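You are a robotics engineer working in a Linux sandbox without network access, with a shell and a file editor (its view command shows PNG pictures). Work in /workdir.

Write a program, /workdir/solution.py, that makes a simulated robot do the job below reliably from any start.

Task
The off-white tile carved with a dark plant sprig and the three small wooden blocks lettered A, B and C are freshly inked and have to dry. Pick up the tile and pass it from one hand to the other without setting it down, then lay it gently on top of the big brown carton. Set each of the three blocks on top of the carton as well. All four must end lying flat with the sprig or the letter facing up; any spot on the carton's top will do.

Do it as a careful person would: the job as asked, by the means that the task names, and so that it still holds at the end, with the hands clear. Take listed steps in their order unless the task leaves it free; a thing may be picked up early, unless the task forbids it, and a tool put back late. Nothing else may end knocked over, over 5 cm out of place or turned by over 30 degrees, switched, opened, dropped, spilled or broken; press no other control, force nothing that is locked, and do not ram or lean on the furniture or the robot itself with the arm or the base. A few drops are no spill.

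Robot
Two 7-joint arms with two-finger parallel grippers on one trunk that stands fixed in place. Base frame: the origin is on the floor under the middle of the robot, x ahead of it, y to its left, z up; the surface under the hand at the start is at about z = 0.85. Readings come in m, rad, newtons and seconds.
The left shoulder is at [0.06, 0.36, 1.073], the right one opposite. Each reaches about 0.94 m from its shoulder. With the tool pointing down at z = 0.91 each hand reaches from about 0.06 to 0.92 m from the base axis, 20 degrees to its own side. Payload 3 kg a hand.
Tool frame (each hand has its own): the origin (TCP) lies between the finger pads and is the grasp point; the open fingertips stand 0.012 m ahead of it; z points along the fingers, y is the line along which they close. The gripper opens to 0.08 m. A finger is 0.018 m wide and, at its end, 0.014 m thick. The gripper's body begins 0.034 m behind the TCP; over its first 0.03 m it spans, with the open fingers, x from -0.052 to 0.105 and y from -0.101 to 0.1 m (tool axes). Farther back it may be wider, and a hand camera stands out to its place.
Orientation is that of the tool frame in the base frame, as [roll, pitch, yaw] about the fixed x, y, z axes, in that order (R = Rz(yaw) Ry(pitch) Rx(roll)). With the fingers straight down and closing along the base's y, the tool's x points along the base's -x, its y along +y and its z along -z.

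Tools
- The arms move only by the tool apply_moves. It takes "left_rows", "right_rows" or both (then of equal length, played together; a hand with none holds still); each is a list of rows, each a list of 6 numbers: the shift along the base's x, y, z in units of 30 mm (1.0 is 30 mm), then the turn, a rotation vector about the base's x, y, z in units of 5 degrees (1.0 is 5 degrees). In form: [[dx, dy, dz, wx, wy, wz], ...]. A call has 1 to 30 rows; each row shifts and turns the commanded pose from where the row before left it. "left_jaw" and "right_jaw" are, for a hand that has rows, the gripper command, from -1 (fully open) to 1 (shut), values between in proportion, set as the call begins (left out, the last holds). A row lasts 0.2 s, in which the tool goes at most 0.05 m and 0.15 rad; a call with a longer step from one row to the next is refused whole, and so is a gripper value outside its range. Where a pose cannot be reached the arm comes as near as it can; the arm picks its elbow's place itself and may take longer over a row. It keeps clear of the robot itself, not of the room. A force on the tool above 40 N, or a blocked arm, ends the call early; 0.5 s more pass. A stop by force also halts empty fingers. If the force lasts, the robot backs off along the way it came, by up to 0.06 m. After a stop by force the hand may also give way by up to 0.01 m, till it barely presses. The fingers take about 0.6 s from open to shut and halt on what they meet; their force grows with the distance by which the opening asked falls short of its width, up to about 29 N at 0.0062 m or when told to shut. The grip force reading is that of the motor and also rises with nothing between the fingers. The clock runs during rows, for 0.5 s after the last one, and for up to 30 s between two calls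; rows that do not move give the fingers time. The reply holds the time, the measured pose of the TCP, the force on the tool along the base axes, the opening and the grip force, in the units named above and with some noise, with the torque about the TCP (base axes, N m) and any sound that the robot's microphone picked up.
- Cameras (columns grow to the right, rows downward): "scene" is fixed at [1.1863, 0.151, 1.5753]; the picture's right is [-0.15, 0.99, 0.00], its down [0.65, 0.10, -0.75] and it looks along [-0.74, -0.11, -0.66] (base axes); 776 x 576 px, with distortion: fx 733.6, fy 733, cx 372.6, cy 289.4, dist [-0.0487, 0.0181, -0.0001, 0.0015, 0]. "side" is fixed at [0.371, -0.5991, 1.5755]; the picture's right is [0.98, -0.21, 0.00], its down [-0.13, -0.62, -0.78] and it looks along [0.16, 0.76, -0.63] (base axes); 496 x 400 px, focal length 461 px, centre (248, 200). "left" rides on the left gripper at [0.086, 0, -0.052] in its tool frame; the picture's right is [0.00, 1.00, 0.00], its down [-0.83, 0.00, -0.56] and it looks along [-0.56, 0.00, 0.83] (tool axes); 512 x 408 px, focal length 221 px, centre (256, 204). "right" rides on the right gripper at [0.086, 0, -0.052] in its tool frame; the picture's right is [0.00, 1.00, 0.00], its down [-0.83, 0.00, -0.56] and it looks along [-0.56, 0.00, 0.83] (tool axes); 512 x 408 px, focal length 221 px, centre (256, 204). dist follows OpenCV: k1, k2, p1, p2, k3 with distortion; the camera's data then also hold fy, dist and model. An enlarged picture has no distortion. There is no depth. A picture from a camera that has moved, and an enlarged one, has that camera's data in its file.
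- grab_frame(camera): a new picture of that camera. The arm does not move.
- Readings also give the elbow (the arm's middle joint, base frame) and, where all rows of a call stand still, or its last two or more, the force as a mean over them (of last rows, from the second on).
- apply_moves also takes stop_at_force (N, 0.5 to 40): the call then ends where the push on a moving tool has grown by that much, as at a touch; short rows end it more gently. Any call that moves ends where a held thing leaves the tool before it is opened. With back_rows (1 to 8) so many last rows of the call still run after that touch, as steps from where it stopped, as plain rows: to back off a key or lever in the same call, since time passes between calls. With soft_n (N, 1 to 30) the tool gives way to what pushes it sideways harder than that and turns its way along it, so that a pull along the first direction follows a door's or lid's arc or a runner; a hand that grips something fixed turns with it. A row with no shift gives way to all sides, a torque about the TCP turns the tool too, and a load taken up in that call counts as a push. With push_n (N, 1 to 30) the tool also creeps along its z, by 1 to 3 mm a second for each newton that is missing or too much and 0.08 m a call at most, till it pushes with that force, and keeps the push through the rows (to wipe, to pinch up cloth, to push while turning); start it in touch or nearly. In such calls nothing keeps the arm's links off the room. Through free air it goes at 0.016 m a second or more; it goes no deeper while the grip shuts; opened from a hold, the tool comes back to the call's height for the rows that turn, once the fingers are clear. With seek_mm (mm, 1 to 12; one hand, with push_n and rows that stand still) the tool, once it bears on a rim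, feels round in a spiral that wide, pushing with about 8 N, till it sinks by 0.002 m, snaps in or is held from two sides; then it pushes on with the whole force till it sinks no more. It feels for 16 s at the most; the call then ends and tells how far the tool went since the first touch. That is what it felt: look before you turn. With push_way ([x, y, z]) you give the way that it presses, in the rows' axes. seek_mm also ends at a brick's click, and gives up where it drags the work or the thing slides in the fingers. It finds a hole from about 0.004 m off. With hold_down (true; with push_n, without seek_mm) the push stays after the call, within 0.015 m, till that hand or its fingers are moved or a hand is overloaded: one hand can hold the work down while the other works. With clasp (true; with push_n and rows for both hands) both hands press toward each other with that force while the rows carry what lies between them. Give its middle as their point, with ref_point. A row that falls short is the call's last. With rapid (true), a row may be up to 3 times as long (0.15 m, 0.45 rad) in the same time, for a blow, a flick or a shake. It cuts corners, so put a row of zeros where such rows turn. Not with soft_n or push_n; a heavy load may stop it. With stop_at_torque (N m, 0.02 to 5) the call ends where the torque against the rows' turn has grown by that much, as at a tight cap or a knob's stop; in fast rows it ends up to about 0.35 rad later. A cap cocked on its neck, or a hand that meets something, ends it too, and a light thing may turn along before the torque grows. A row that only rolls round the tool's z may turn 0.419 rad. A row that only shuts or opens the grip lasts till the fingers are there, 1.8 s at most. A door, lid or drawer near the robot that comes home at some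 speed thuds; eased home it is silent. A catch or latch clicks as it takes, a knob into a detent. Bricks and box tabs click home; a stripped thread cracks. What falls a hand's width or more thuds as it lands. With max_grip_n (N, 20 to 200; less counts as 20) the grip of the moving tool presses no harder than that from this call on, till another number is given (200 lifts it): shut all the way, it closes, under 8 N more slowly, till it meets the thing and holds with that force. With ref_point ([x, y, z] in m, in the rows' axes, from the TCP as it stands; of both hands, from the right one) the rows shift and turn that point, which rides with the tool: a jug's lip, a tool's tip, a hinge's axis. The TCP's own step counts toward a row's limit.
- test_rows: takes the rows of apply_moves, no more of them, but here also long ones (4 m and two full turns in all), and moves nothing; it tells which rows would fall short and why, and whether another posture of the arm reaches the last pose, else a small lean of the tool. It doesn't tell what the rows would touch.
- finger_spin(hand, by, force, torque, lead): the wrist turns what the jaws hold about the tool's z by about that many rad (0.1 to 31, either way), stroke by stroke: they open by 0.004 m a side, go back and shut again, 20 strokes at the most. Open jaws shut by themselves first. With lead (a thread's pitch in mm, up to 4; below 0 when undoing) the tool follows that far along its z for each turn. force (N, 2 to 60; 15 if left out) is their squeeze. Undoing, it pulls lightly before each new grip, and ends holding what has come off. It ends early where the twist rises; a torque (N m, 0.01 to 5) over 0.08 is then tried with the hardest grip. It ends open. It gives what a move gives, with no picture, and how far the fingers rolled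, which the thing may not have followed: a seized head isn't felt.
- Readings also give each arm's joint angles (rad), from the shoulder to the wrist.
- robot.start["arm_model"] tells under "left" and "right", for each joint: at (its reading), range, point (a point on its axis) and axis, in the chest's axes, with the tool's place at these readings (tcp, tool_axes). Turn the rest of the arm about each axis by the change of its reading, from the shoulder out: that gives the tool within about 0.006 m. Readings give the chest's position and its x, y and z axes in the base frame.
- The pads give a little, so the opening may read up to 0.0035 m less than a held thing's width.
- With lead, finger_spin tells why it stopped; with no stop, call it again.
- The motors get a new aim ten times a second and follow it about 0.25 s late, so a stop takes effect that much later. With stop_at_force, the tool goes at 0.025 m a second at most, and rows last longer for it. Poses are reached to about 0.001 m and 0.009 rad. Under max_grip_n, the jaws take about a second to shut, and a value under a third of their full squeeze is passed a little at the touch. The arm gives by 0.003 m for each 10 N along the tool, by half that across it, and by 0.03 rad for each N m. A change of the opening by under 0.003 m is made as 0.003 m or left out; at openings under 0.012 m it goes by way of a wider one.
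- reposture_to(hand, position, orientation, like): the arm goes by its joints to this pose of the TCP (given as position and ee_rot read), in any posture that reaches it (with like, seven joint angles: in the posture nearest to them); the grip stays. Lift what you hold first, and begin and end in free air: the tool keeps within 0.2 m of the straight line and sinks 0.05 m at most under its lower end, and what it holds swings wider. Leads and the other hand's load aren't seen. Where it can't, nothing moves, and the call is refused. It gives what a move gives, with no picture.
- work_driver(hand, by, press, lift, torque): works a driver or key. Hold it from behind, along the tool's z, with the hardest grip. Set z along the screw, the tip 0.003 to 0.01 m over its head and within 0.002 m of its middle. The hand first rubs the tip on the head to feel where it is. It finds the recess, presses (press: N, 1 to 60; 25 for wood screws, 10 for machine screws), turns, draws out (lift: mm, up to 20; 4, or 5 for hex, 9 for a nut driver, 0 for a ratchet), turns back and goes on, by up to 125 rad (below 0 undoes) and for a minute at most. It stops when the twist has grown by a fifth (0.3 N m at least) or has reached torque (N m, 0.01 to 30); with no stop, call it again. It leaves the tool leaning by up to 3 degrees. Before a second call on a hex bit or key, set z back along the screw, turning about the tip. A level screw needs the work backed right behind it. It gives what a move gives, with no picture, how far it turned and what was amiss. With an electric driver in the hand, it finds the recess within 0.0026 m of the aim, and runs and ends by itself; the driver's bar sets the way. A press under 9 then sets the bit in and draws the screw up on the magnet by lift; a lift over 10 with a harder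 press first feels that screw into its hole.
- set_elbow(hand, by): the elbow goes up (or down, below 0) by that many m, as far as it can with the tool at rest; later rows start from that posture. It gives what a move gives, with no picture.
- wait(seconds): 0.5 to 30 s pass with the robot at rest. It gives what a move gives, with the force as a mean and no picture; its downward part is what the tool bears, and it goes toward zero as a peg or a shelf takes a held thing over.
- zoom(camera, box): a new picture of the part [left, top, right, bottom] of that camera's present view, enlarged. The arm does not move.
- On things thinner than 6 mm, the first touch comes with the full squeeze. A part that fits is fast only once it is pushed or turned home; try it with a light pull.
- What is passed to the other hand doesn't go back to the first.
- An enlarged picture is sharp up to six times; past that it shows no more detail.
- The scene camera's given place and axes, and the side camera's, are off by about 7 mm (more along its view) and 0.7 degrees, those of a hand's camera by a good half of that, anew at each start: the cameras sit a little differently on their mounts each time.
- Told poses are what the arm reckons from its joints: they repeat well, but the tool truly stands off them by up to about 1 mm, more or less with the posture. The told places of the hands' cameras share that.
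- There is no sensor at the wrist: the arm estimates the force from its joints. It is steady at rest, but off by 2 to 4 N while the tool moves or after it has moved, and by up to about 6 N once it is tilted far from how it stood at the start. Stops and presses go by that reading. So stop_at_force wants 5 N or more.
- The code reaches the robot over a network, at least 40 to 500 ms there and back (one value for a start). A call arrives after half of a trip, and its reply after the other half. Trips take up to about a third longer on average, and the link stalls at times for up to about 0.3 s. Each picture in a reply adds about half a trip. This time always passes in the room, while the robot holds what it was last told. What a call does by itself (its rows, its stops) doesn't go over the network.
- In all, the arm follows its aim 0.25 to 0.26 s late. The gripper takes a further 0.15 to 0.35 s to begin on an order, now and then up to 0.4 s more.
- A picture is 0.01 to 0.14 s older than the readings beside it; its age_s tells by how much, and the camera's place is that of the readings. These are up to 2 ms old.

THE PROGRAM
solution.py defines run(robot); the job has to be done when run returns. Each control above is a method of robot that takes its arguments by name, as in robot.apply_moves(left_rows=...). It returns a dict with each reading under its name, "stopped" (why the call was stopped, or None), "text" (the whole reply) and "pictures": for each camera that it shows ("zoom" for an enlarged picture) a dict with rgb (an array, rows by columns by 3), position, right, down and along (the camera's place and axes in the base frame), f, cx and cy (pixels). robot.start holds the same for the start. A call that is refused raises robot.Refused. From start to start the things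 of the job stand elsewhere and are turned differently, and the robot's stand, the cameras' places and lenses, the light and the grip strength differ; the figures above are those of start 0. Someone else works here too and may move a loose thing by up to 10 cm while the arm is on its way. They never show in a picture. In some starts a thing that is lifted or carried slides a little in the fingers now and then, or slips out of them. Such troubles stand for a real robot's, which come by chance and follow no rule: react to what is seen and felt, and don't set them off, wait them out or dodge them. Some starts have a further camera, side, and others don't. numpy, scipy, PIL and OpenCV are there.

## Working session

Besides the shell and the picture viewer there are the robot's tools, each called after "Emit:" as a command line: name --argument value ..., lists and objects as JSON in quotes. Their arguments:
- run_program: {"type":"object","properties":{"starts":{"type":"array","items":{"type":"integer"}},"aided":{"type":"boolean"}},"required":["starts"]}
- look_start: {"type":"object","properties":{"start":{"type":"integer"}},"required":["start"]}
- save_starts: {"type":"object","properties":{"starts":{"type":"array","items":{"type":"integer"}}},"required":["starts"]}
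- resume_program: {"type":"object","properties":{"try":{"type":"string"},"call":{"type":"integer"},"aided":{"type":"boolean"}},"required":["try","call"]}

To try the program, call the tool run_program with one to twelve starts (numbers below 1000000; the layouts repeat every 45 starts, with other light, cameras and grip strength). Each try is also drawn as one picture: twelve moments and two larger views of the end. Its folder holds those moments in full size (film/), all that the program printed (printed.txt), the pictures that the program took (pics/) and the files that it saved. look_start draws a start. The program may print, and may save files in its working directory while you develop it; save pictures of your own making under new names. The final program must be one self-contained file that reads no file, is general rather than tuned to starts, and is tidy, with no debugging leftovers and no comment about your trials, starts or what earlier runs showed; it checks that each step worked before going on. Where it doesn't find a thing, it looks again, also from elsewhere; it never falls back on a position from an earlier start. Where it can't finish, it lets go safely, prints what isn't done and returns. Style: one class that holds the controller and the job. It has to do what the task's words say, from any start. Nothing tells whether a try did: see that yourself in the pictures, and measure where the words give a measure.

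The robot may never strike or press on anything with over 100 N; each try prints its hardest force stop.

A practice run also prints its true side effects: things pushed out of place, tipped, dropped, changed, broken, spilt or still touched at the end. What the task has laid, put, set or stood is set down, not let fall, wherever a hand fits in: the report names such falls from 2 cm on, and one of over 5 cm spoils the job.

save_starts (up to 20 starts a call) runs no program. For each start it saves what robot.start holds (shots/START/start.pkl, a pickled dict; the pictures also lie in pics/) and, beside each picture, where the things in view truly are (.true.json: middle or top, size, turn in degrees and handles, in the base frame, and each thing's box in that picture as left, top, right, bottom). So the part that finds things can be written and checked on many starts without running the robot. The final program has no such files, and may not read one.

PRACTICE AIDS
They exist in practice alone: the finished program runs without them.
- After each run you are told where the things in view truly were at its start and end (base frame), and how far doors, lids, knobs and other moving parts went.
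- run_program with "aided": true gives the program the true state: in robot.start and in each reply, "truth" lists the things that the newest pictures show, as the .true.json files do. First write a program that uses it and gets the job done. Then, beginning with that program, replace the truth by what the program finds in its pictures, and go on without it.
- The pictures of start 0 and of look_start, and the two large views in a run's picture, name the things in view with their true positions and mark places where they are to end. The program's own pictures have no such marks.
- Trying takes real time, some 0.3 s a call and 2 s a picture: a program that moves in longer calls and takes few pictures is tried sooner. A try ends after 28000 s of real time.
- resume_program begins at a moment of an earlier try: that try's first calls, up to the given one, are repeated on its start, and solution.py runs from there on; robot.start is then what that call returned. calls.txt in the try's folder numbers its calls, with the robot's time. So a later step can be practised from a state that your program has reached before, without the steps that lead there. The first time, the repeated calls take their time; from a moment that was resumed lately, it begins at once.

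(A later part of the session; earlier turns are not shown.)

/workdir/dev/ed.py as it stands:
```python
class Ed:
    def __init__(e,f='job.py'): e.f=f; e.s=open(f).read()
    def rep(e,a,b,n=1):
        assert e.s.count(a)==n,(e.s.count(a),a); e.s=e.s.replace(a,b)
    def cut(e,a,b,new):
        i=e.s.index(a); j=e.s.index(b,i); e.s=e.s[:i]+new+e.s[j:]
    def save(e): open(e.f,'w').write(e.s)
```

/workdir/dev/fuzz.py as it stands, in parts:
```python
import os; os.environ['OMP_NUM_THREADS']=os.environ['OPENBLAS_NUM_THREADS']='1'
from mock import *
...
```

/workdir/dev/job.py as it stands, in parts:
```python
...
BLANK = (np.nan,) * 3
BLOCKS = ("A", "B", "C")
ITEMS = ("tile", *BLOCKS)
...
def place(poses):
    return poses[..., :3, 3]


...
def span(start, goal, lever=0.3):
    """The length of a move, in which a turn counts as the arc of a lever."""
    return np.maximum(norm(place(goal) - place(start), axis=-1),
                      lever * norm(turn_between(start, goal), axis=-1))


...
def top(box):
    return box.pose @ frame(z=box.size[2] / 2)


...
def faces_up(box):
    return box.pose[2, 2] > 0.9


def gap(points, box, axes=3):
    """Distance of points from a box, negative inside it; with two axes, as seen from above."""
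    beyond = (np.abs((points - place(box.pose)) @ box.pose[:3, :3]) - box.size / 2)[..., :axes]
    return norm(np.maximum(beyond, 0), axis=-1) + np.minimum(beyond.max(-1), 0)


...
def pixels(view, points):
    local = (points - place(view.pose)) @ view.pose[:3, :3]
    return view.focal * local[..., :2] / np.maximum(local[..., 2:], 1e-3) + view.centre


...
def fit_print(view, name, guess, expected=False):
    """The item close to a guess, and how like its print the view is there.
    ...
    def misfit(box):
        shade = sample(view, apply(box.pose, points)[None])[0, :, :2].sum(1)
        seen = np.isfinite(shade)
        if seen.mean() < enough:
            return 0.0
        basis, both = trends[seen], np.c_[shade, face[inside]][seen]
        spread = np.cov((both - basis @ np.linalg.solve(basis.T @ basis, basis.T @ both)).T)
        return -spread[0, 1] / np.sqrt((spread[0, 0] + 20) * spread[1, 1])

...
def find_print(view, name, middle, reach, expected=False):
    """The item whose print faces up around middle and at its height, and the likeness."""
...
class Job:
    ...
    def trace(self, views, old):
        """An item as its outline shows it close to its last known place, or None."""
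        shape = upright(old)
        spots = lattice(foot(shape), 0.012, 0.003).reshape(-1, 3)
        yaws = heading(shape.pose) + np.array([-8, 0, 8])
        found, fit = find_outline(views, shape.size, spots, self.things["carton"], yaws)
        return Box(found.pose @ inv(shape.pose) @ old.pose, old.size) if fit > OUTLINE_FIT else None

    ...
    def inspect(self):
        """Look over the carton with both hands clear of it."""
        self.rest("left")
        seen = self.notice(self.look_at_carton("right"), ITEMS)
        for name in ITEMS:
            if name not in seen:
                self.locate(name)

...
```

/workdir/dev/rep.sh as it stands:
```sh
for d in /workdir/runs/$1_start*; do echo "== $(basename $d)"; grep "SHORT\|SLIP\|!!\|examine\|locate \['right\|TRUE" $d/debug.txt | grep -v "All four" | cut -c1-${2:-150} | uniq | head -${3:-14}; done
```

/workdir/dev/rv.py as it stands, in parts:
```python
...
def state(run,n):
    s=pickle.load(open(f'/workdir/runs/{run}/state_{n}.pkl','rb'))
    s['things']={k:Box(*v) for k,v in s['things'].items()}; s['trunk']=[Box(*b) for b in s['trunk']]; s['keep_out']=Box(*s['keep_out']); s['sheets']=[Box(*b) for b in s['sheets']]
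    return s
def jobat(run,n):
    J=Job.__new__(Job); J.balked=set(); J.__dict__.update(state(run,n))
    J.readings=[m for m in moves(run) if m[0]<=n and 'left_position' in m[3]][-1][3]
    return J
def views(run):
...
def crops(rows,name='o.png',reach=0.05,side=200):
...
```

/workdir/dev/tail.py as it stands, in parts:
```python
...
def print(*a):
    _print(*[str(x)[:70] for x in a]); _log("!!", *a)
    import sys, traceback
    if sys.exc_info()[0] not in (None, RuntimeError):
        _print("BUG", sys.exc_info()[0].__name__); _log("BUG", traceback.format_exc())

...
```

Emit:
run_program --starts '[257,258,259,260,261,262,263,264,265,266,267,268]'

```text
start 257: the program ran to its end; ended at 227 s after 113 calls; force stops 0; side effects: none; picture: runs/033_start257/film.png
truly, at the start (base frame, m): lino block middle [0.448, 0.026, 0.856], turned -85.0 degrees; stock carton middle [0.789, -0.165, 0.95], turned -87.0 degrees; type block middle [0.407, 0.278, 0.862], turned 29.0 degrees; type block middle [0.622, 0.059, 0.862], turned 42.0 degrees; type block middle [0.448, 0.151, 0.862], turned 119.0 degrees; etching paper middle [0.61, -0.16, 0.85], its own corners [[0.535, -0.255, 0.85], [0.685, -0.255, 0.85], [0.685, -0.065, 0.85], [0.535, -0.065, 0.85]], 100% lying open; edition book middle [0.4, -0.18, 0.859], turned 0.0 degrees; etching paper middle [0.42, -0.16, 0.85], its own corners [[0.345, -0.255, 0.85], [0.495, -0.255, 0.85], [0.495, -0.065, 0.85], [0.345, -0.065, 0.85]], 100% lying open; painting middle [0.62, 0.68, 1.015], turned 180.0 degrees
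truly, at the end (base frame, m): lino block middle [0.708, -0.154, 1.056], turned 1.0 degrees; stock carton middle [0.789, -0.165, 0.95], turned -87.0 degrees; type block middle [0.804, -0.089, 1.062], turned 151.0 degrees; type block middle [0.698, -0.262, 1.062], turned 90.0 degrees; type block middle [0.801, -0.258, 1.062], turned 89.0 degrees
truly, parts that move: paper table etching paper drawer slides from 0 (shut) to 381 (open) mm: 0 at the start, 0 to 0 on the way, 0 at the end; paper table blotters drawer slides from 0 (shut) to 381 (open) mm: 0 at the start, 0 to 0 on the way, 0 at the end; paper table white mounts drawer slides from 0 (shut) to 381 (open) mm: 0 at the start, 0 to 0 on the way, 0 at the end; paper table cream mounts drawer slides from 0 (shut) to 381 (open) mm: 0 at the start, 0 to 0 on the way, 0 at the end; easel ledge slides from 0 (shut) to 400 (open) mm: -0 at the start, -0 to -0 on the way, -0 at the end
All four lie on the carton.

start 258: the program ran to its end; ended at 235 s after 125 calls; force stops 0; side effects: none; picture: runs/033_start258/film.png
truly, at the start (base frame, m): lino block middle [0.419, -0.005, 0.856], turned -91.0 degrees; stock carton middle [0.818, -0.176, 0.95], turned 158.0 degrees; type block middle [0.589, 0.045, 0.862], turned 107.0 degrees; type block middle [0.5, 0.124, 0.862], turned -172.0 degrees; type block middle [0.678, 0.047, 0.862], turned -107.0 degrees; edition book middle [0.45, -0.18, 0.859], turned 0.0 degrees; etching paper middle [0.47, -0.16, 0.85], its own corners [[0.395, -0.255, 0.85], [0.545, -0.255, 0.85], [0.545, -0.065, 0.85], [0.395, -0.065, 0.85]], 100% lying open; press felt middle [0.842, 0.132, 0.851], its own corners [[0.716, 0.009, 0.851], [0.955,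 0.005, 0.851], [0.962, 0.246, 0.851], [0.723, 0.251, 0.851]], 100% lying open; etching paper middle [0.66, -0.16, 0.85], its own corners [[0.585, -0.255, 0.85], [0.735, -0.255, 0.85], [0.735, -0.065, 0.85], [0.585, -0.065, 0.85]], 100% lying open
truly, at the end (base frame, m): lino block middle [0.799, -0.112, 1.056], turned -11.0 degrees; stock carton middle [0.817, -0.177, 0.95], turned 158.0 degrees; type block middle [0.698, -0.232, 1.062], turned 151.0 degrees; type block middle [0.765, -0.228, 1.062], turned -180.0 degrees; type block middle [0.804, -0.29, 1.062], turned -119.0 degrees
truly, parts that move: paper table etching paper drawer slides from 0 (shut) to 381 (open) mm: 0 at the start, 0 to 0 on the way, 0 at the end; paper table blotters drawer slides from 0 (shut) to 381 (open) mm: 0 at the start, 0 to 0 on the way, 0 at the end; paper table white mounts drawer slides from 0 (shut) to 381 (open) mm: 0 at the start, 0 to 0 on the way, 0 at the end; paper table cream mounts drawer slides from 0 (shut) to 381 (open) mm: 0 at the start, 0 to 0 on the way, 0 at the end
All four lie on the carton.

start 259: the program ran to its end; ended at 263 s after 127 calls; force stops 0; side effects: none; picture: runs/033_start259/film.png
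truly, at the start (base frame, m): lino block middle [0.396, 0.07, 0.856], turned -16.0 degrees; stock carton middle [0.797, -0.077, 0.95], turned 87.0 degrees; type block middle [0.447, 0.185, 0.862], turned 119.0 degrees; type block middle [0.58, 0.075, 0.862], turned -140.0 degrees; type block middle [0.513, 0.089, 0.862], turned -9.0 degrees; edition book middle [0.4, -0.13, 0.859], turned 0.0 degrees; etching paper middle [0.42, -0.11, 0.85], its own corners [[0.345, -0.205, 0.85], [0.495, -0.205, 0.85], [0.495, -0.015, 0.85], [0.345, -0.015, 0.85]], 100% lying open; etching paper middle [0.61, -0.11, 0.85], its own corners [[0.535, -0.205, 0.85], [0.685, -0.205, 0.85], [0.685, -0.015, 0.85], [0.535, -0.015, 0.85]], 100% lying open
truly, at the end (base frame, m): lino block middle [0.723, -0.039, 1.056], turned -4.0 degrees; stock carton middle [0.798, -0.078, 0.95], turned 88.0 degrees; type block middle [0.684, -0.151, 1.062], turned 0.0 degrees; type block middle [0.832, -0.125, 1.062], turned -179.0 degrees; type block middle [0.756, -0.154, 1.062], turned -90.0 degrees
truly, parts that move: paper table etching paper drawer slides from 0 (shut) to 381 (open) mm: 0 at the start, 0 to 0 on the way, 0 at the end; paper table blotters drawer slides from 0 (shut) to 381 (open) mm: 0 at the start, 0 to 0 on the way, 0 at the end; paper table white mounts drawer slides from 0 (shut) to 381 (open) mm: 0 at the start, 0 to 0 on the way, 0 at the end; paper table cream mounts drawer slides from 0 (shut) to 381 (open) mm: 0 at the start, 0 to 0 on the way, 0 at the end
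Trouble: the right hand was stopped: stopped in row 6 (right hand): th
All four lie on the carton.

start 260: the program ran to its end; ended at 316 s after 161 calls; force stops 0; side effects: none; picture: runs/033_start260/film.png
truly, at the start (base frame, m): lino block middle [0.362, 0.025, 0.856], turned -117.0 degrees; stock carton middle [0.773, -0.172, 0.95], turned 72.0 degrees; type block middle [0.592, 0.252, 0.862], turned 26.0 degrees; type block middle [0.547, 0.113, 0.862], turned -158.0 degrees; type block middle [0.397, 0.244, 0.862], turned -59.0 degrees; etching paper middle [0.61, -0.16, 0.85], its own corners [[0.535, -0.255, 0.85], [0.685, -0.255, 0.85], [0.685, -0.065, 0.85], [0.535, -0.065, 0.85]], 100% lying open; edition book middle [0.4, -0.18, 0.859], turned 0.0 degrees; etching paper middle [0.42, -0.16, 0.85], its own corners [[0.345, -0.255, 0.85], [0.495, -0.255, 0.85], [0.495, -0.065, 0.85], [0.345, -0.065, 0.85]], 100% lying open
truly, at the end (base frame, m): lino block middle [0.79, -0.147, 1.056], turned -48.0 degrees; stock carton middle [0.773, -0.173, 0.95], turned 72.0 degrees; type block middle [0.658, -0.185, 1.062], turned 150.0 degrees; type block middle [0.704, -0.231, 1.062], turned 151.0 degrees; type block middle [0.704, -0.09, 1.062], turned 151.0 degrees
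truly, parts that move: paper table etching paper drawer slides from 0 (shut) to 381 (open) mm: 0 at the start, 0 to 0 on the way, 0 at the end; paper table blotters drawer slides from 0 (shut) to 381 (open) mm: 0 at the start, 0 to 0 on the way, 0 at the end; paper table white mounts drawer slides from 0 (shut) to 381 (open) mm: 0 at the start, 0 to 0 on the way, 0 at the end; paper table cream mounts drawer slides from 0 (shut) to 381 (open) mm: 0 at the start, 0 to 0 on the way, 0 at the end; easel ledge slides from 0 (shut) to 400 (open) mm: -0 at the start, -0 to -0 on the way, -0 at the end
Trouble: C slipped out of the left hand
Trouble: A slipped out of the left hand
All four lie on the carton.

start 261: the program ran to its end; ended at 274 s after 139 calls; force stops 0; side effects: none; picture: runs/033_start261/film.png
truly, at the start (base frame, m): lino block middle [0.348, 0.229, 0.856], turned 179.0 degrees; stock carton middle [0.793, -0.172, 0.95], turned 95.0 degrees; type block middle [0.501, 0.095, 0.862], turned -141.0 degrees; type block middle [0.566, 0.001, 0.862], turned -60.0 degrees; type block middle [0.575, 0.286, 0.862], turned -86.0 degrees; etching paper middle [0.61, -0.16, 0.85], its own corners [[0.535, -0.255, 0.85], [0.685, -0.255, 0.85], [0.685, -0.065, 0.85], [0.535, -0.065, 0.85]], 100% lying open; edition book middle [0.4, -0.18, 0.859], turned 0.0 degrees; etching paper middle [0.42, -0.16, 0.85], its own corners [[0.345, -0.255, 0.85], [0.495, -0.255, 0.85], [0.495, -0.065, 0.85], [0.345, -0.065, 0.85]], 100% lying open
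truly, at the end (base frame, m): lino block middle [0.736, -0.156, 1.056], turned -146.0 degrees; stock carton middle [0.792, -0.171, 0.95], turned 95.0 degrees; type block middle [0.686, -0.257, 1.062], turned -180.0 degrees; type block middle [0.817, -0.232, 1.062], turned -60.0 degrees; type block middle [0.808, -0.097, 1.062], turned 60.0 degrees
truly, parts that move: paper table etching paper drawer slides from 0 (shut) to 381 (open) mm: 0 at the start, 0 to 0 on the way, 0 at the end; paper table blotters drawer slides from 0 (shut) to 381 (open) mm: 0 at the start, 0 to 0 on the way, 0 at the end; paper table white mounts drawer slides from 0 (shut) to 381 (open) mm: 0 at the start, 0 to 0 on the way, 0 at the end; paper table cream mounts drawer slides from 0 (shut) to 381 (open) mm: 0 at the start, 0 to 0 on the way, 0 at the end; easel ledge slides from 0 (shut) to 400 (open) mm: -0 at the start, -0 to -0 on the way, -0 at the end
Trouble: A doesn't show where it was
All four lie on the carton.

start 262: the program ran to its end; ended at 213 s after 108 calls; force stops 0; side effects: none; picture: runs/033_start262/film.png
truly, at the start (base frame, m): lino block middle [0.367, 0.173, 0.856], turned 138.0 degrees; stock carton middle [0.71, -0.13, 0.95], turned 4.0 degrees; type block middle [0.558, 0.329, 0.862], turned -89.0 degrees; type block middle [0.569, 0.072, 0.862], turned 35.0 degrees; type block middle [0.429, 0.292, 0.862], turned 33.0 degrees; etching paper middle [0.61, -0.11, 0.85], its own corners [[0.535, -0.205, 0.85], [0.685, -0.205, 0.85], [0.685, -0.015, 0.85], [0.535, -0.015, 0.85]], 100% lying open; etching paper middle [0.42, -0.11, 0.85], its own corners [[0.345, -0.205, 0.85], [0.495, -0.205, 0.85], [0.495, -0.015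, 0.85], [0.345, -0.015, 0.85]], 100% lying open; edition book middle [0.4, -0.13, 0.859], turned 0.0 degrees
truly, at the end (base frame, m): lino block middle [0.648, -0.073, 1.056], turned -177.0 degrees; stock carton middle [0.711, -0.13, 0.95], turned 4.0 degrees; type block middle [0.652, -0.186, 1.062], turned 60.0 degrees; type block middle [0.736, -0.092, 1.062], turned 60.0 degrees; type block middle [0.745, -0.018, 1.062], turned 90.0 degrees
truly, parts that move: paper table etching paper drawer slides from 0 (shut) to 381 (open) mm: 0 at the start, 0 to 0 on the way, 0 at the end; paper table blotters drawer slides from 0 (shut) to 381 (open) mm: 0 at the start, 0 to 0 on the way, 0 at the end; easel ledge slides from 0 (shut) to 400 (open) mm: -0 at the start, -0 to -0 on the way, -0 at the end
All four lie on the carton.

start 263: the program ran to its end; ended at 225 s after 119 calls; force stops 0; side effects: none; picture: runs/033_start263/film.png
truly, at the start (base frame, m): lino block middle [0.385, 0.188, 0.856], turned 168.0 degrees; stock carton middle [0.807, -0.079, 0.95], turned 91.0 degrees; type block middle [0.607, 0.04, 0.862], turned 169.0 degrees; type block middle [0.649, 0.172, 0.862], turned 84.0 degrees; type block middle [0.519, 0.126, 0.862], turned -160.0 degrees; edition book middle [0.45, -0.13, 0.859], turned 0.0 degrees; etching paper middle [0.47, -0.11, 0.85], its own corners [[0.395, -0.205, 0.85], [0.545, -0.205, 0.85], [0.545, -0.015, 0.85], [0.395, -0.015, 0.85]], 100% lying open; etching paper middle [0.66, -0.11, 0.85], its own corners [[0.585, -0.205, 0.85], [0.735, -0.205, 0.85], [0.735, -0.015, 0.85], [0.585, -0.015, 0.85]], 100% lying open
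truly, at the end (base frame, m): lino block middle [0.729, -0.04, 1.056], turned 179.0 degrees; stock carton middle [0.807, -0.08, 0.95], turned 91.0 degrees; type block middle [0.813, -0.126, 1.062], turned 150.0 degrees; type block middle [0.826, -0.021, 1.062], turned -90.0 degrees; type block middle [0.709, -0.142, 1.062], turned 60.0 degrees
truly, parts that move: paper table etching paper drawer slides from 0 (shut) to 381 (open) mm: 0 at the start, 0 to 0 on the way, 0 at the end; paper table blotters drawer slides from 0 (shut) to 381 (open) mm: 0 at the start, 0 to 0 on the way, 0 at the end; paper table white mounts drawer slides from 0 (shut) to 381 (open) mm: 0 at the start, 0 to 0 on the way, 0 at the end
All four lie on the carton.

start 264: the program ran to its end; ended at 396 s after 176 calls; force stops 0; side effects: none; picture: runs/033_start264/film.png
truly, at the start (base frame, m): lino block middle [0.362, 0.112, 0.856], turned 111.0 degrees; stock carton middle [0.783, -0.177, 0.95], turned -5.0 degrees; type block middle [0.476, 0.166, 0.862], turned -166.0 degrees; type block middle [0.622, 0.263, 0.862], turned -79.0 degrees; type block middle [0.49, 0.267, 0.862], turned -28.0 degrees; etching paper middle [0.61, -0.16, 0.85], its own corners [[0.535, -0.255, 0.85], [0.685, -0.255, 0.85], [0.685, -0.065, 0.85], [0.535, -0.065, 0.85]], 100% lying open
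truly, at the end (base frame, m): lino block middle [0.732, -0.104, 1.056], turned 174.0 degrees; stock carton middle [0.782, -0.177, 0.95], turned -5.0 degrees; type block middle [0.777, -0.257, 1.062], turned 90.0 degrees; type block middle [0.819, -0.083, 1.062], turned 150.0 degrees; type block middle [0.703, -0.22, 1.062], turned 151.0 degrees
truly, parts that move: paper table etching paper drawer slides from 0 (shut) to 381 (open) mm: 0 at the start, 0 to 0 on the way, 0 at the end; paper table blotters drawer slides from 0 (shut) to 381 (open) mm: 0 at the start, 0 to 0 on the way, 0 at the end; paper table white mounts drawer slides from 0 (shut) to 381 (open) mm: 0 at the start, 0 to 0 on the way, 0 at the end; easel ledge slides from 0 (shut) to 400 (open) mm: -0 at the start, -0 to -0 on the way, -0 at the end
Trouble: A slipped out of the right hand
A doesn't lie with its print up
A doesn't lie with its print up
All four lie on the carton.

start 265: the program ran to its end; ended at 420 s after 184 calls; force stops 0; side effects: none; picture: runs/033_start265/film.png
truly, at the start (base frame, m): lino block middle [0.371, 0.226, 0.856], turned -94.0 degrees; stock carton middle [0.82, -0.15, 0.95], turned 90.0 degrees; type block middle [0.503, 0.043, 0.862], turned 45.0 degrees; type block middle [0.627, 0.01, 0.862], turned -36.0 degrees; type block middle [0.478, 0.194, 0.862], turned -142.0 degrees; etching paper middle [0.61, -0.16, 0.85], its own corners [[0.535, -0.255, 0.85], [0.685, -0.255, 0.85], [0.685, -0.065, 0.85], [0.535, -0.065, 0.85]], 100% lying open
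truly, at the end (base frame, m): lino block middle [0.744, -0.107, 1.056], turned -3.0 degrees; stock carton middle [0.819, -0.15, 0.95], turned 90.0 degrees; type block middle [0.735, -0.226, 1.062], turned 91.0 degrees; type block middle [0.839, -0.107, 1.062], turned 0.0 degrees; type block middle [0.796, -0.226, 1.062], turned -178.0 degrees
truly, parts that move: paper table etching paper drawer slides from 0 (shut) to 381 (open) mm: 0 at the start, 0 to 0 on the way, 0 at the end; paper table blotters drawer slides from 0 (shut) to 381 (open) mm: 0 at the start, 0 to 0 on the way, 0 at the end; easel ledge slides from 0 (shut) to 400 (open) mm: -0 at the start, -0 to -0 on the way, -0 at the end; paper table white mounts drawer slides from 0 (shut) to 381 (open) mm: 0 at the start, 0 to 0 on the way, 0 at the end
Trouble: A doesn't show where it was
Trouble: A slipped out of the right hand
Trouble: C doesn't show where it was
Trouble: B slipped out of the right hand
All four lie on the carton.

start 266: the program ran to its end; ended at 238 s after 119 calls; force stops 0; side effects: none; picture: runs/033_start266/film.png
truly, at the start (base frame, m): lino block middle [0.38, 0.179, 0.856], turned -116.0 degrees; stock carton middle [0.714, -0.179, 0.95], turned -13.0 degrees; type block middle [0.585, 0.204, 0.862], turned 48.0 degrees; type block middle [0.567, 0.045, 0.862], turned -126.0 degrees; type block middle [0.495, 0.017, 0.862], turned 172.0 degrees; edition book middle [0.4, -0.18, 0.859], turned 0.0 degrees; etching paper middle [0.42, -0.16, 0.85], its own corners [[0.345, -0.255, 0.85], [0.495, -0.255, 0.85], [0.495, -0.065, 0.85], [0.345, -0.065, 0.85]], 100% lying open; etching paper middle [0.61, -0.16, 0.85], its own corners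 [[0.535, -0.255, 0.85], [0.685, -0.255, 0.85], [0.685, -0.065, 0.85], [0.535, -0.065, 0.85]], 100% lying open; press felt middle [0.792, 0.132, 0.851], its own corners [[0.666, 0.009, 0.851], [0.905, 0.005, 0.851], [0.912, 0.246, 0.851], [0.673, 0.251, 0.851]], 100% lying open
truly, at the end (base frame, m): lino block middle [0.671, -0.113, 1.056], turned -15.0 degrees; stock carton middle [0.715, -0.18, 0.95], turned -13.0 degrees; type block middle [0.773, -0.125, 1.062], turned -120.0 degrees; type block middle [0.746, -0.251, 1.062], turned -150.0 degrees; type block middle [0.658, -0.233, 1.062], turned 150.0 degrees
truly, parts that move: paper table etching paper drawer slides from 0 (shut) to 381 (open) mm: 0 at the start, 0 to 0 on the way, 0 at the end; paper table blotters drawer slides from 0 (shut) to 381 (open) mm: 0 at the start, 0 to 0 on the way, 0 at the end; paper table white mounts drawer slides from 0 (shut) to 381 (open) mm: 0 at the start, 0 to 0 on the way, 0 at the end
All four lie on the carton.

start 267: the program ran to its end; ended at 238 s after 120 calls; force stops 0; side effects: none; picture: runs/033_start267/film.png
truly, at the start (base frame, m): lino block middle [0.361, 0.127, 0.856], turned 146.0 degrees; stock carton middle [0.803, -0.117, 0.95], turned -179.0 degrees; type block middle [0.515, 0.16, 0.862], turned 8.0 degrees; type block middle [0.553, 0.028, 0.862], turned -51.0 degrees; type block middle [0.478, 0.293, 0.862], turned -52.0 degrees; etching paper middle [0.61, -0.11, 0.85], its own corners [[0.535, -0.205, 0.85], [0.685, -0.205, 0.85], [0.685, -0.015, 0.85], [0.535, -0.015, 0.85]], 100% lying open; edition book middle [0.4, -0.13, 0.859], turned 0.0 degrees; etching paper middle [0.42, -0.11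, 0.85], its own corners [[0.345, -0.205, 0.85], [0.495, -0.205, 0.85], [0.495, -0.015, 0.85], [0.345, -0.015, 0.85]], 100% lying open; press felt middle [0.792, 0.182, 0.851], its own corners [[0.666, 0.059, 0.851], [0.905, 0.055, 0.851], [0.912, 0.296, 0.851], [0.673, 0.301, 0.851]], 100% lying open
truly, at the end (base frame, m): lino block middle [0.743, -0.056, 1.056], turned 180.0 degrees; stock carton middle [0.801, -0.117, 0.95], turned -179.0 degrees; type block middle [0.847, -0.197, 1.062], turned 90.0 degrees; type block middle [0.755, -0.196, 1.062], turned -90.0 degrees; type block middle [0.83, -0.021, 1.062], turned -179.0 degrees
truly, parts that move: paper table etching paper drawer slides from 0 (shut) to 381 (open) mm: 0 at the start, 0 to 0 on the way, 0 at the end; paper table blotters drawer slides from 0 (shut) to 381 (open) mm: 0 at the start, 0 to 0 on the way, 0 at the end; paper table white mounts drawer slides from 0 (shut) to 381 (open) mm: 0 at the start, 0 to 0 on the way, 0 at the end; easel ledge slides from 0 (shut) to 400 (open) mm: -0 at the start, -0 to -0 on the way, -0 at the end
All four lie on the carton.

start 268: the program ran to its end; ended at 284 s after 144 calls; force stops 0; side effects: none; picture: runs/033_start268/film.png
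truly, at the start (base frame, m): lino block middle [0.48, 0.053, 0.856], turned 159.0 degrees; stock carton middle [0.838, -0.184, 0.95], turned -178.0 degrees; type block middle [0.627, -0.021, 0.862], turned 82.0 degrees; type block middle [0.604, 0.162, 0.862], turned -144.0 degrees; type block middle [0.365, 0.259, 0.862], turned 33.0 degrees; etching paper middle [0.61, -0.16, 0.85], its own corners [[0.535, -0.255, 0.85], [0.685, -0.255, 0.85], [0.685, -0.065, 0.85], [0.535, -0.065, 0.85]], 100% lying open; edition book middle [0.4, -0.18, 0.859], turned 0.0 degrees
truly, at the end (base frame, m): lino block middle [0.777, -0.125, 1.056], turned -179.0 degrees; stock carton middle [0.838, -0.184, 0.95], turned -178.0 degrees; type block middle [0.85, -0.25, 1.062], turned 60.0 degrees; type block middle [0.847, -0.164, 1.062], turned 180.0 degrees; type block middle [0.775, -0.25, 1.062], turned -1.0 degrees
truly, parts that move: paper table etching paper drawer slides from 0 (shut) to 381 (open) mm: 0 at the start, 0 to 0 on the way, 0 at the end; paper table blotters drawer slides from 0 (shut) to 381 (open) mm: 0 at the start, 0 to 0 on the way, 0 at the end; paper table white mounts drawer slides from 0 (shut) to 381 (open) mm: 0 at the start, 0 to 0 on the way, 0 at the end; paper table cream mounts drawer slides from 0 (shut) to 381 (open) mm: 0 at the start, 0 to 0 on the way, 0 at the end
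Trouble: the right hand didn't get hold of C
Trouble: C doesn't show where it was
All four lie on the carton.
```

```bash
cd /workdir/dev; sh rep.sh 033 170; grep -v "| All four lie on the carton.$" m_all.txt | cut -c1-260; wc -l m_all.txt; cat rv.py
```

```text
== 033_start257
== 033_start258
[226] examine ['C']
== 033_start259
!! Trouble: the right hand was stopped: stopped in row 6 (right hand): the force on the tool changed by as much as was asked; the commanded pose now lies on the row's lin
== 033_start260
    SLIP 73 left [0.398 0.241 0.948] [ 3.14 -0.26  2.08] stopped in row 5 (le of 5 [0 0 0 0 0 0]
!! Trouble: C slipped out of the left hand
    SLIP 107 left [0.594 0.253 0.939] [-3.14  0.26  0.44] stopped in row 4 (le of 5 [0.   0.   0.67 0.   0.   0.  ]
!! Trouble: A slipped out of the left hand
[307] examine ['B']
== 033_start261
!! Trouble: A doesn't show where it was
== 033_start262
[199] examine ['B']
== 033_start263
[174] examine ['A']
== 033_start264
    SLIP 69 right [ 0.62  -0.055  1.121] [-3.14  0.01 -0.48] stopped in row 20 (r of 29 [ 0.45 -0.69 -0.03 -0.   -0.   -0.78]
!! Trouble: A slipped out of the right hand
[157] examine ['A']
!! A doesn't lie with its print up
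[292] examine ['A']
!! A doesn't lie with its print up
[350] examine ['A']
== 033_start265
!! Trouble: A doesn't show where it was
    SLIP 96 right [0.502 0.044 1.092] [-3.14 -0.   -2.36] stopped in row 7 (ri of 25 [-0.    0.    0.76 -0.   -0.    0.  ]
!! Trouble: A slipped out of the right hand
!! Trouble: C doesn't show where it was
    SLIP 154 right [0.624 0.012 0.947] [-3.14  0.26  2.49] stopped in row 5 (ri of 5 [0 0 0 0 0 0]
!! Trouble: B slipped out of the right hand
== 033_start266
== 033_start267
== 033_start268
!! Trouble: the right hand didn't get hold of C
!! Trouble: C doesn't show where it was
[250] examine ['A']
3 cpu 44 sim 201 calls 81 slack 0.32 P P236/26 r:tile(-10) l:tile(165) ~r5 lay(-98,30) R in18 r:C >c r:B >c r:A >c ~rR4 | Trouble: no safe way for the right arm to change its posture; All four lie on the carton.
26 cpu 23 sim 209 calls 89 slack 0.42 P P177/15 r:tile(8) l:tile(-120) ~r5 lay(-86,30) L in18 r:C >c r:B >c ~rR2 l:A ~l!3 >c ~lR4 | Trouble: no safe way for the right arm to change its posture; All four lie on the carton.
45 m_all.txt
import pickle,glob,json,cv2,numpy as np,types
import job
from job import *
np.set_printoptions(precision=3,suppress=True,linewidth=200)
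def moves(run):
    f=open(f'/workdir/runs/{run}/moves.pkl','rb'); out=[]
    while True:
        try: out.append(pickle.load(f))
        except EOFError: return out
def state(run,n):
    s=pickle.load(open(f'/workdir/runs/{run}/state_{n}.pkl','rb'))
    s['things']={k:Box(*v) for k,v in s['things'].items()}; s['trunk']=[Box(*b) for b in s['trunk']]; s['keep_out']=Box(*s['keep_out']); s['sheets']=[Box(*b) for b in s['sheets']]
    return s
def jobat(run,n):
    J=Job.__new__(Job); J.balked=set(); J.__dict__.update(state(run,n))
    J.readings=[m for m in moves(run) if m[0]<=n and 'left_position' in m[3]][-1][3]
    return J
def views(run):
    ms=moves(run); pics=[p for p in sorted(glob.glob(f'/workdir/runs/{run}/pics/*.png')) if '/000_' not in p]
    n0=min(int(p.split('_')[-1][:-4]) for p in glob.glob(f'/workdir/runs/{run}/state_*.pkl'))
    J=jobat(run,n0); out={}; pics=iter(pics)
    for n,k,a,keep,_ in ms:
        if 'left_position' in keep: J.readings=keep
        if k=='grab_frame':
            p=next(pics); h=a['camera']; assert h in p
            pic=json.load(open(p[:-3]+'json')); pic['rgb']=cv2.imread(p)[...,::-1].copy(); pic['position']=np.array(pic['position'])
            J.robot=types.SimpleNamespace(grab_frame=lambda camera:{'pictures':{camera:pic}}); J.loads={}
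            out[n]=J.snap(h)
    return out
def crops(rows,name='o.png',reach=0.05,side=200):
    ims=[]
    for row in rows:
        r=[]
        for v,pt,label,*boxes in row:
            c=pixels(v,np.array([pt]))[0]; h=reach*v.focal/norm(pt-place(v.pose)); k=side/2/h
            M=np.array([[k,0,side/2-k*c[0]],[0,k,side/2-k*c[1]]])
            im=cv2.warpAffine(np.nan_to_num(v.rgb),M,(side,side),flags=cv2.INTER_CUBIC).clip(0,255).astype(np.uint8)[...,::-1].copy()
            for b in boxes:
                for q in pixels(v,apply(b.pose,np.array(choices(*[[-.5,.5]]*3)).T*b.size)): cv2.circle(im,tuple(np.rint(M@[*q,1]).astype(int).tolist()),2,(0,255,0),-1)
            cv2.putText(im,str(label),(3,14),0,0.45,(0,255,255),1); r.append(im)
        ims.append(r)
    w=max(map(len,ims))
    cv2.imwrite(name,np.vstack([np.hstack(r+[np.zeros((side,side,3),np.uint8)]*(w-len(r))) for r in ims]))
```

```bash
cd /workdir/runs; for s in 259 261 265 268; do echo "=== $s"; grep -B7 -A6 "Trouble: the right hand\|doesn't show" 033_start$s/debug.txt | cut -c1-330 | grep -v "box@\|^--"; done | head -90
```

```text
=== 259
    notice A (0.6865,-0.1504,1.0615,-0.9) d=2 L=0.98
  (call 79)
[157] move_block []
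[157] swing ['left']
    left {} open=0.08 -> w=0.0795 at [0.356  0.3804 1.334 ] F=[ 0.5  0.6 -1.6] stop=
    notice C (0.5137,0.0882,0.8615,-10.2) d=1 L=0.97; B (0.5821,0.0740,0.8615,-139.3) d=2 L=0.97
    right {'stop_at_force': 10} open=None -> w=0.0718 at [0.5141 0.088  0.8858] F=[ 1.1 -0.6  1.5] stop=stopped in row 6 (right hand): the force on the tool changed by as muc
!! Trouble: the right hand was stopped: stopped in row 6 (right hand): the force on the tool changed by as much as was asked; the commanded pose now lies on the row's line, as far along as the tool got
[178] survey []
    carton (0.7981,-0.0802,0.9500,87.9); book (0.4001,-0.1339,0.8590,0.1); table (0.6215,0.0474,0.4250,0.1); tile (0.7238,-0.0421,1.0560,-2.7); A (0.6856,-0.1533,1.0615,-0.2); B (0.5807,0.0730,0.8615,-139.3); C (0.5499,0.1511,0.8615,-11.0)
  (call 100)
[194] move_block []
    notice C (0.5501,0.1537,0.8615,-9.9) d=3 L=0.96; B (0.5812,0.0748,0.8615,-139.8) d=2 L=0.97
=== 261
    right {'stop_at_force': 10} open=None -> w=0.0438 at [ 0.6737 -0.0691  1.0654] F=[-2.6  0.8  0.9] stop=
    right {'stop_at_force': 10} open=None -> w=0.0438 at [ 0.6961 -0.1019  1.0646] F=[-0.4  2.9 -0.6] stop=
    shove rest=0
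    notice tile (0.7371,-0.1571,1.0560,-145.0) d=2 L=0.93
  (call 75)
[146] move_block []
    notice A unseen; B unseen; C (0.5748,0.2852,0.8615,-87.0) d=1 L=0.95
!! Trouble: A doesn't show where it was
[152] survey []
    carton (0.7917,-0.1748,0.9500,-85.2); book (0.3983,-0.1827,0.8590,0.1); table (0.6197,-0.0010,0.4250,-0.0); tile (0.7368,-0.1576,1.0560,-145.0); A (0.4999,0.0941,0.8615,-141.2); B (0.5648,0.0000,0.8615,-60.8); C (0.5741,0.2850,0.8615,-86.8)
  (call 89)
[166] move_block []
    notice A (0.5008,0.0951,0.8615,-141.0) d=1 L=0.98; B (0.5661,0.0006,0.8615,-60.6) d=1 L=0.95; C unseen
=== 265
    right {'stop_at_force': 10} open=None -> w=0.0747 at [ 0.7004 -0.0253  1.0642] F=[ 0.  -2.9 -1.2] stop=
    right {'stop_at_force': 10} open=None -> w=0.0747 at [ 0.716  -0.0713  1.0645] F=[-0.4 -1.  -0.6] stop=
    shove rest=0
    notice tile (0.7453,-0.1091,1.0560,-1.7) d=2 L=0.92
  (call 73)
[168] move_block []
    notice A unseen; B unseen; C unseen
!! Trouble: A doesn't show where it was
[175] survey []
[175] swing ['right']
    right {} open=0.08 -> w=0.0797 at [ 0.4431 -0.3178  1.3679] F=[ 1.7 -1.  -1.6] stop=
    carton (0.8182,-0.1509,0.9500,-90.5); book (0.3962,-0.1783,0.8590,-0.1); table (0.6187,0.0032,0.4250,0.1); tile (0.7456,-0.1076,1.0560,-2.2); A (0.5006,0.0433,0.8615,44.5); B (0.6248,0.0102,0.8615,-36.8); C (0.4758,0.1947,0.8615,-143.9)
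  (call 89)
[253] set_block ['right']
    right {'stop_at_force': 6} open=None -> w=0.0496 at [ 0.7373 -0.2261  1.0679] F=[ 0.4 -3.2  2.8] stop=stopped in row 15 (right hand): the force on the tool changed by as mu
    right {} open=0.0716 -> w=0.0716 at [ 0.7372 -0.2263  1.067 ] F=[ 0.  -3.3  1.2] stop=
    notice A (0.7367,-0.2243,1.0615,89.6) d=2 L=0.98
  (call 120)
[268] move_block []
    notice C unseen; B unseen
!! Trouble: C doesn't show where it was
[278] survey []
    carton (0.8184,-0.1508,0.9500,-90.1); book (0.3959,-0.1779,0.8590,-0.1); table (0.6187,0.0032,0.4250,0.1); tile (0.7453,-0.1068,1.0560,-2.3); A (0.7361,-0.2253,1.0615,89.8); B (0.6242,0.0101,0.8615,-36.7); C (0.4756,0.1946,0.8615,-143.4)
  (call 134)
[295] move_block []
    notice C (0.4776,0.1947,0.8615,-144.0) d=2 L=0.96; B unseen
=== 268
    notice tile (0.7771,-0.1241,1.0560,-177.8) d=1 L=0.94
  (call 63)
[126] move_block []
    notice C (0.3643,0.2590,0.8615,31.4) d=8 L=0.97; A unseen; B unseen
    right {'stop_at_force': 10} open=None -> w=0.0716 at [0.3652 0.2595 0.8673] F=[-0.6 -0.3  0.9] stop=
    right {} open=0 -> w=0.0000 at [0.3654 0.2594 0.8674] F=[-0.7  1.4 -0.1] stop=
    right {} open=0.07 -> w=0.0700 at [0.3653 0.2594 0.8674] F=[-0.7  1.3 -0.1] stop=
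!! Trouble: the right hand didn't get hold of C
[140] survey []
[140] swing ['right']
    right {} open=0.08 -> w=0.0799 at [ 0.4429 -0.3177  1.3676] F=[ 1.3  2.3 -1.8] stop=
    carton (0.8329,-0.1859,0.9500,2.0); book (0.3972,-0.1835,0.8590,-0.0); table (0.6200,-0.0043,0.4250,0.0); tile (0.7733,-0.1251,1.0560,-177.5); A (0.6264,-0.0247,0.8615,82.2); B (0.6030,0.1593,0.8615,-143.7); C (0.3781,0.1682,0.8615,32.3)
  (call 85)
[158] move_block []
    notice C unseen; A unseen; B unseen
!! Trouble: C doesn't show where it was
[170] survey []
    carton (0.8331,-0.1856,0.9500,2.1); book (0.3970,-0.1834,0.8590,0.2); table (0.6200,-0.0043,0.4250,0.0); tile (0.7737,-0.1254,1.0560,-177.8); A (0.6264,-0.0247,0.8615,81.6); B (0.6031,0.1594,0.8615,-143.7); C (0.3781,0.1683,0.8615,32.2)
  (call 99)
[185] move_block []
    notice C unseen; A unseen; B unseen
```

```bash
cd /workdir/dev; cat > /tmp/v.py <<'E'
from rv import *
rows=[]
for run,n0,name in (('033_start261',75,'A'),('033_start265',73,'A'),('033_start265',120,'C'),('033_start268',85,'C'),('033_start268',99,'C')):
    V=views(run); n=min(k for k in V if k>n0); v=V[n]; J=jobat(run,n0); b=J.things[name]
    box,l=fit_print(v,name,b,True); box2,l2=find_print(v,name,place(top(b)),0.12)
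    print(run,n,name,round(l,2),round(1000*span(box.pose,b.pose,0.06)),round(l2,2), None if J.trace([v],b) is None else round(1000*span(J.trace([v],b).pose,b.pose,0.06),1))
    rows.append((v,place(top(b)),f'{run[-3:]} {name} {l:.2f}',b))
crops([rows],side=240)
E
PYTHONPATH=.:$PYTHONPATH python /tmp/v.py
```

```text
033_start261 77 A 0.59 1 0.63 1.4
033_start265 75 A 0.49 2 0.64 2.6
033_start265 122 C 0.66 3 0.57 4.2
033_start268 87 C 0.81 6 0.74 3.8
033_start268 101 C 0.84 4 0.78 3.6
```

View /workdir/dev/o.png

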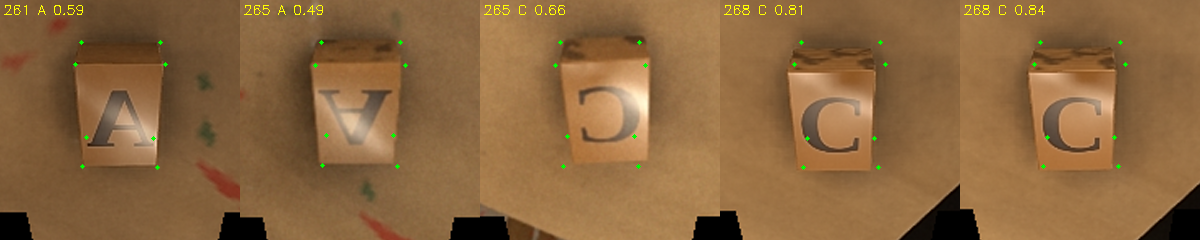

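```bash
cd /workdir/dev; cat > /tmp/v.py <<'E'
from rv import *
import inspect
src=inspect.getsource(job.fit_print)
def variant(mix):
    ns=dict(job.__dict__); exec(src.replace('[0, :, :2].sum(1)',f'[0] @ {mix}'),ns); return ns['fit_print']
F=[variant(m) for m in ([1,1,0],[2,0,-2],[2,0,-1.5],[2,0,-1],[1.5,1,-2])]
for run,n0,name in (('033_start261',75,'A'),('033_start265',73,'A'),('033_start265',120,'C'),('033_start268',85,'C'),('033_start268',99,'C')):
    V=views(run); n=min(k for k in V if k>n0); v=V[n]; J=jobat(run,n0); b=J.things[name]
    print(run,n,name,[f'{l:.2f}/{1000*span(box.pose,b.pose,0.06):.0f}' for box,l in (f(v,name,b,True) for f in F)], 'others', [f'{F[1](v,o,b,True)[1]:.2f}' for o in BLOCKS if o!=name])
E
PYTHONPATH=.:$PYTHONPATH python /tmp/v.py
```

```text
033_start261 77 A ['0.59/1', '0.94/1', '0.92/1', '0.85/1', '0.91/1'] others ['0.38', '0.49']
033_start265 75 A ['0.49/2', '0.92/2', '0.88/2', '0.79/2', '0.87/2'] others ['0.41', '0.23']
033_start265 122 C ['0.66/3', '0.90/4', '0.92/4', '0.88/3', '0.92/4'] others ['0.19', '0.47']
033_start268 87 C ['0.81/6', '0.95/4', '0.96/4', '0.94/4', '0.96/4'] others ['0.17', '0.49']
033_start268 101 C ['0.84/4', '0.96/4', '0.96/4', '0.94/4', '0.96/4'] others ['0.17', '0.49']
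```

```bash
cd /workdir/dev; cat > /tmp/v.py <<'E'
import os; os.environ['OMP_NUM_THREADS']=os.environ['OPENBLAS_NUM_THREADS']='1'
from rv import *
import inspect
src=inspect.getsource(job.fit_print)
def variant(mix):
    ns=dict(job.__dict__); exec(src.replace('[0, :, :2].sum(1)',f'[0] @ {mix}'),ns); return ns['fit_print']
F=[variant(m) for m in ([1,1,0],[2,0,-1.5],[1.5,1,-2])]
def one(run):
    run=os.path.basename(run); V=views(run); out=[]
    ns=sorted(int(p.split('_')[-1][:-4]) for p in glob.glob(f'/workdir/runs/{run}/state_*.pkl'))
    for n,v in V.items():
        n0=max([k for k in ns if k<n],default=ns[0]); th=state(run,n0)['things']
        for name in ITEMS:
            if name in th and faces_up(th[name]):
                r=[f(v,name,th[name],True)[1] for f in F]
                out.append((name=='tile',norm(place(v.pose)-place(th[name].pose)),*r))
    return out
from multiprocessing import Pool
with Pool(2) as p: R=np.array(sum(p.map(one,sorted(glob.glob('/workdir/runs/03[13]_start*'))),[]))
np.save('/tmp/R.npy',R)
for t in (0,1):
    for lo,hi in ((0,.2),(.2,.36),(.36,.6),(.6,2)):
        r=R[(R[:,0]==t)&(R[:,1]>lo)&(R[:,1]<=hi)][:,2:]; th=(0.86,0.78)[t]; ok=r.max(1)>th
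        if ok.any(): print(t,lo,hi,len(r),'any',ok.sum(),'each',(r>th).sum(0),'median',np.median(r[ok],0),'near miss',((r.max(1)>th-0.12)&~ok).sum())
E
time PYTHONPATH=.:$PYTHONPATH python /tmp/v.py
```

```text
0 0 0.2 268 any 179 each [161 179 179] median [0.967 0.973 0.973] near miss 6
0 0.2 0.36 663 any 226 each [225 225 226] median [0.96  0.971 0.971] near miss 4
0 0.36 0.6 1170 any 599 each [594 598 597] median [0.957 0.972 0.971] near miss 12
0 0.6 2 765 any 511 each [500 498 498] median [0.939 0.954 0.952] near miss 5
1 0 0.2 235 any 138 each [135 121 125] median [0.918 0.868 0.869] near miss 5
1 0.2 0.36 266 any 87 each [87 78 81] median [0.931 0.879 0.886] near miss 1
1 0.36 0.6 331 any 143 each [143 128 134] median [0.921 0.873 0.879] near miss 3
1 0.6 2 136 any 121 each [121  94  97] median [0.915 0.865 0.875] near miss 0
real	1m47.919s
user	3m29.707s
sys	0m1.458s
```

```bash
cd /workdir/dev; cp job.py jobold.py; cat > /tmp/e.py <<'E'
from ed import Ed
e=Ed()
e.rep('[0, :, :2].sum(1)','[0] @ CONTRAST[name]')
e.rep('grid)[..., :2].sum(-1)','grid) @ CONTRAST[name]')
e.rep('''# How well a picture has to match''','''# The mix of red, green and blue in which a print shows best; on the wood it cancels white glare.
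CONTRAST = {"tile": (1, 1, 0), **dict.fromkeys(BLOCKS, (2, 0, -1.5))}
# How well a picture has to match''')
e.save()
E
PYTHONPATH=.:$PYTHONPATH python /tmp/e.py; cat > /tmp/v.py <<'E'
import os; os.environ['OMP_NUM_THREADS']=os.environ['OPENBLAS_NUM_THREADS']='1'
from rv import *
import jobold
cv2.setNumThreads(1)
def one(run):
    run=os.path.basename(run); V=views(run); out=[]
    ns=sorted(int(p.split('_')[-1][:-4]) for p in glob.glob(f'/workdir/runs/{run}/state_*.pkl'))
    th=state(run,ns[0])['things']; vs=list(V.values())[:5]
    for name in BLOCKS:
        row=[]
        for m in (jobold,job):
            true=[];false=[]
            for v in vs:
                box,l=m.find_print(v,name,place(top(th['table']))+[0,0,0.023],0.44)
                hit=box is not None and norm(place(box.pose-th[name].pose))<0.012
                true.append(l if hit else 0)
                rgb=v.rgb.copy(); c=pixels(v,place(th[name].pose)[None])[0]; cv2.circle(rgb,np.rint(c).clip(-2000,2000).astype(int).tolist(),int(0.04*v.focal/norm(place(v.pose-th[name].pose))),BLANK,-1)
                for under in ('table','carton'):
                    box,l=m.find_print(v._replace(rgb=rgb),name,place(top(th[under]))+[0,0,0.023],norm(th[under].size[:2])/2)
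                    false.append((under=='carton',l if box is not None and gap(place(box.pose),th[under],2)<0.003 else 0))
            row+=[max(true),np.sum(np.array(true)>0.89),max(l for c,l in false if not c),max(l for c,l in false if c)]
        out.append(row)
    return out
from multiprocessing import Pool
with Pool(2) as p: R=np.array(sum(p.map(one,sorted(glob.glob('/workdir/runs/03[13]_start*'))),[]))
for k,n in enumerate('true count false_table false_carton'.split()):
    for j in (0,4): x=np.sort(R[:,k+j]); print(n,'old' if j==0 else 'new',x[:5],x.mean().round(3),x[-5:])
E
time PYTHONPATH=.:$PYTHONPATH timeout 570 python /tmp/v.py
```

```text
true old [0.937 0.955 0.955 0.957 0.957] 0.971 [0.983 0.983 0.984 0.985 0.986]
true new [0.97  0.973 0.974 0.974 0.974] 0.983 [0.989 0.99  0.99  0.991 0.991]
count old [2. 4. 4. 4. 4.] 4.722 [5. 5. 5. 5. 5.]
count new [3. 4. 4. 4. 4.] 4.833 [5. 5. 5. 5. 5.]
false_table old [0. 0. 0. 0. 0.] 0.706 [0.839 0.842 0.842 0.842 0.844]
false_table new [0.    0.    0.    0.406 0.653] 0.747 [0.85  0.852 0.854 0.858 0.885]
false_carton old [0. 0. 0. 0. 0.] 0.67 [0.86  0.864 0.875 0.878 0.88 ]
false_carton new [0. 0. 0. 0. 0.] 0.655 [0.859 0.862 0.866 0.874 0.874]
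real	6m48.566s
user	12m33.478s
sys	0m48.475s
```

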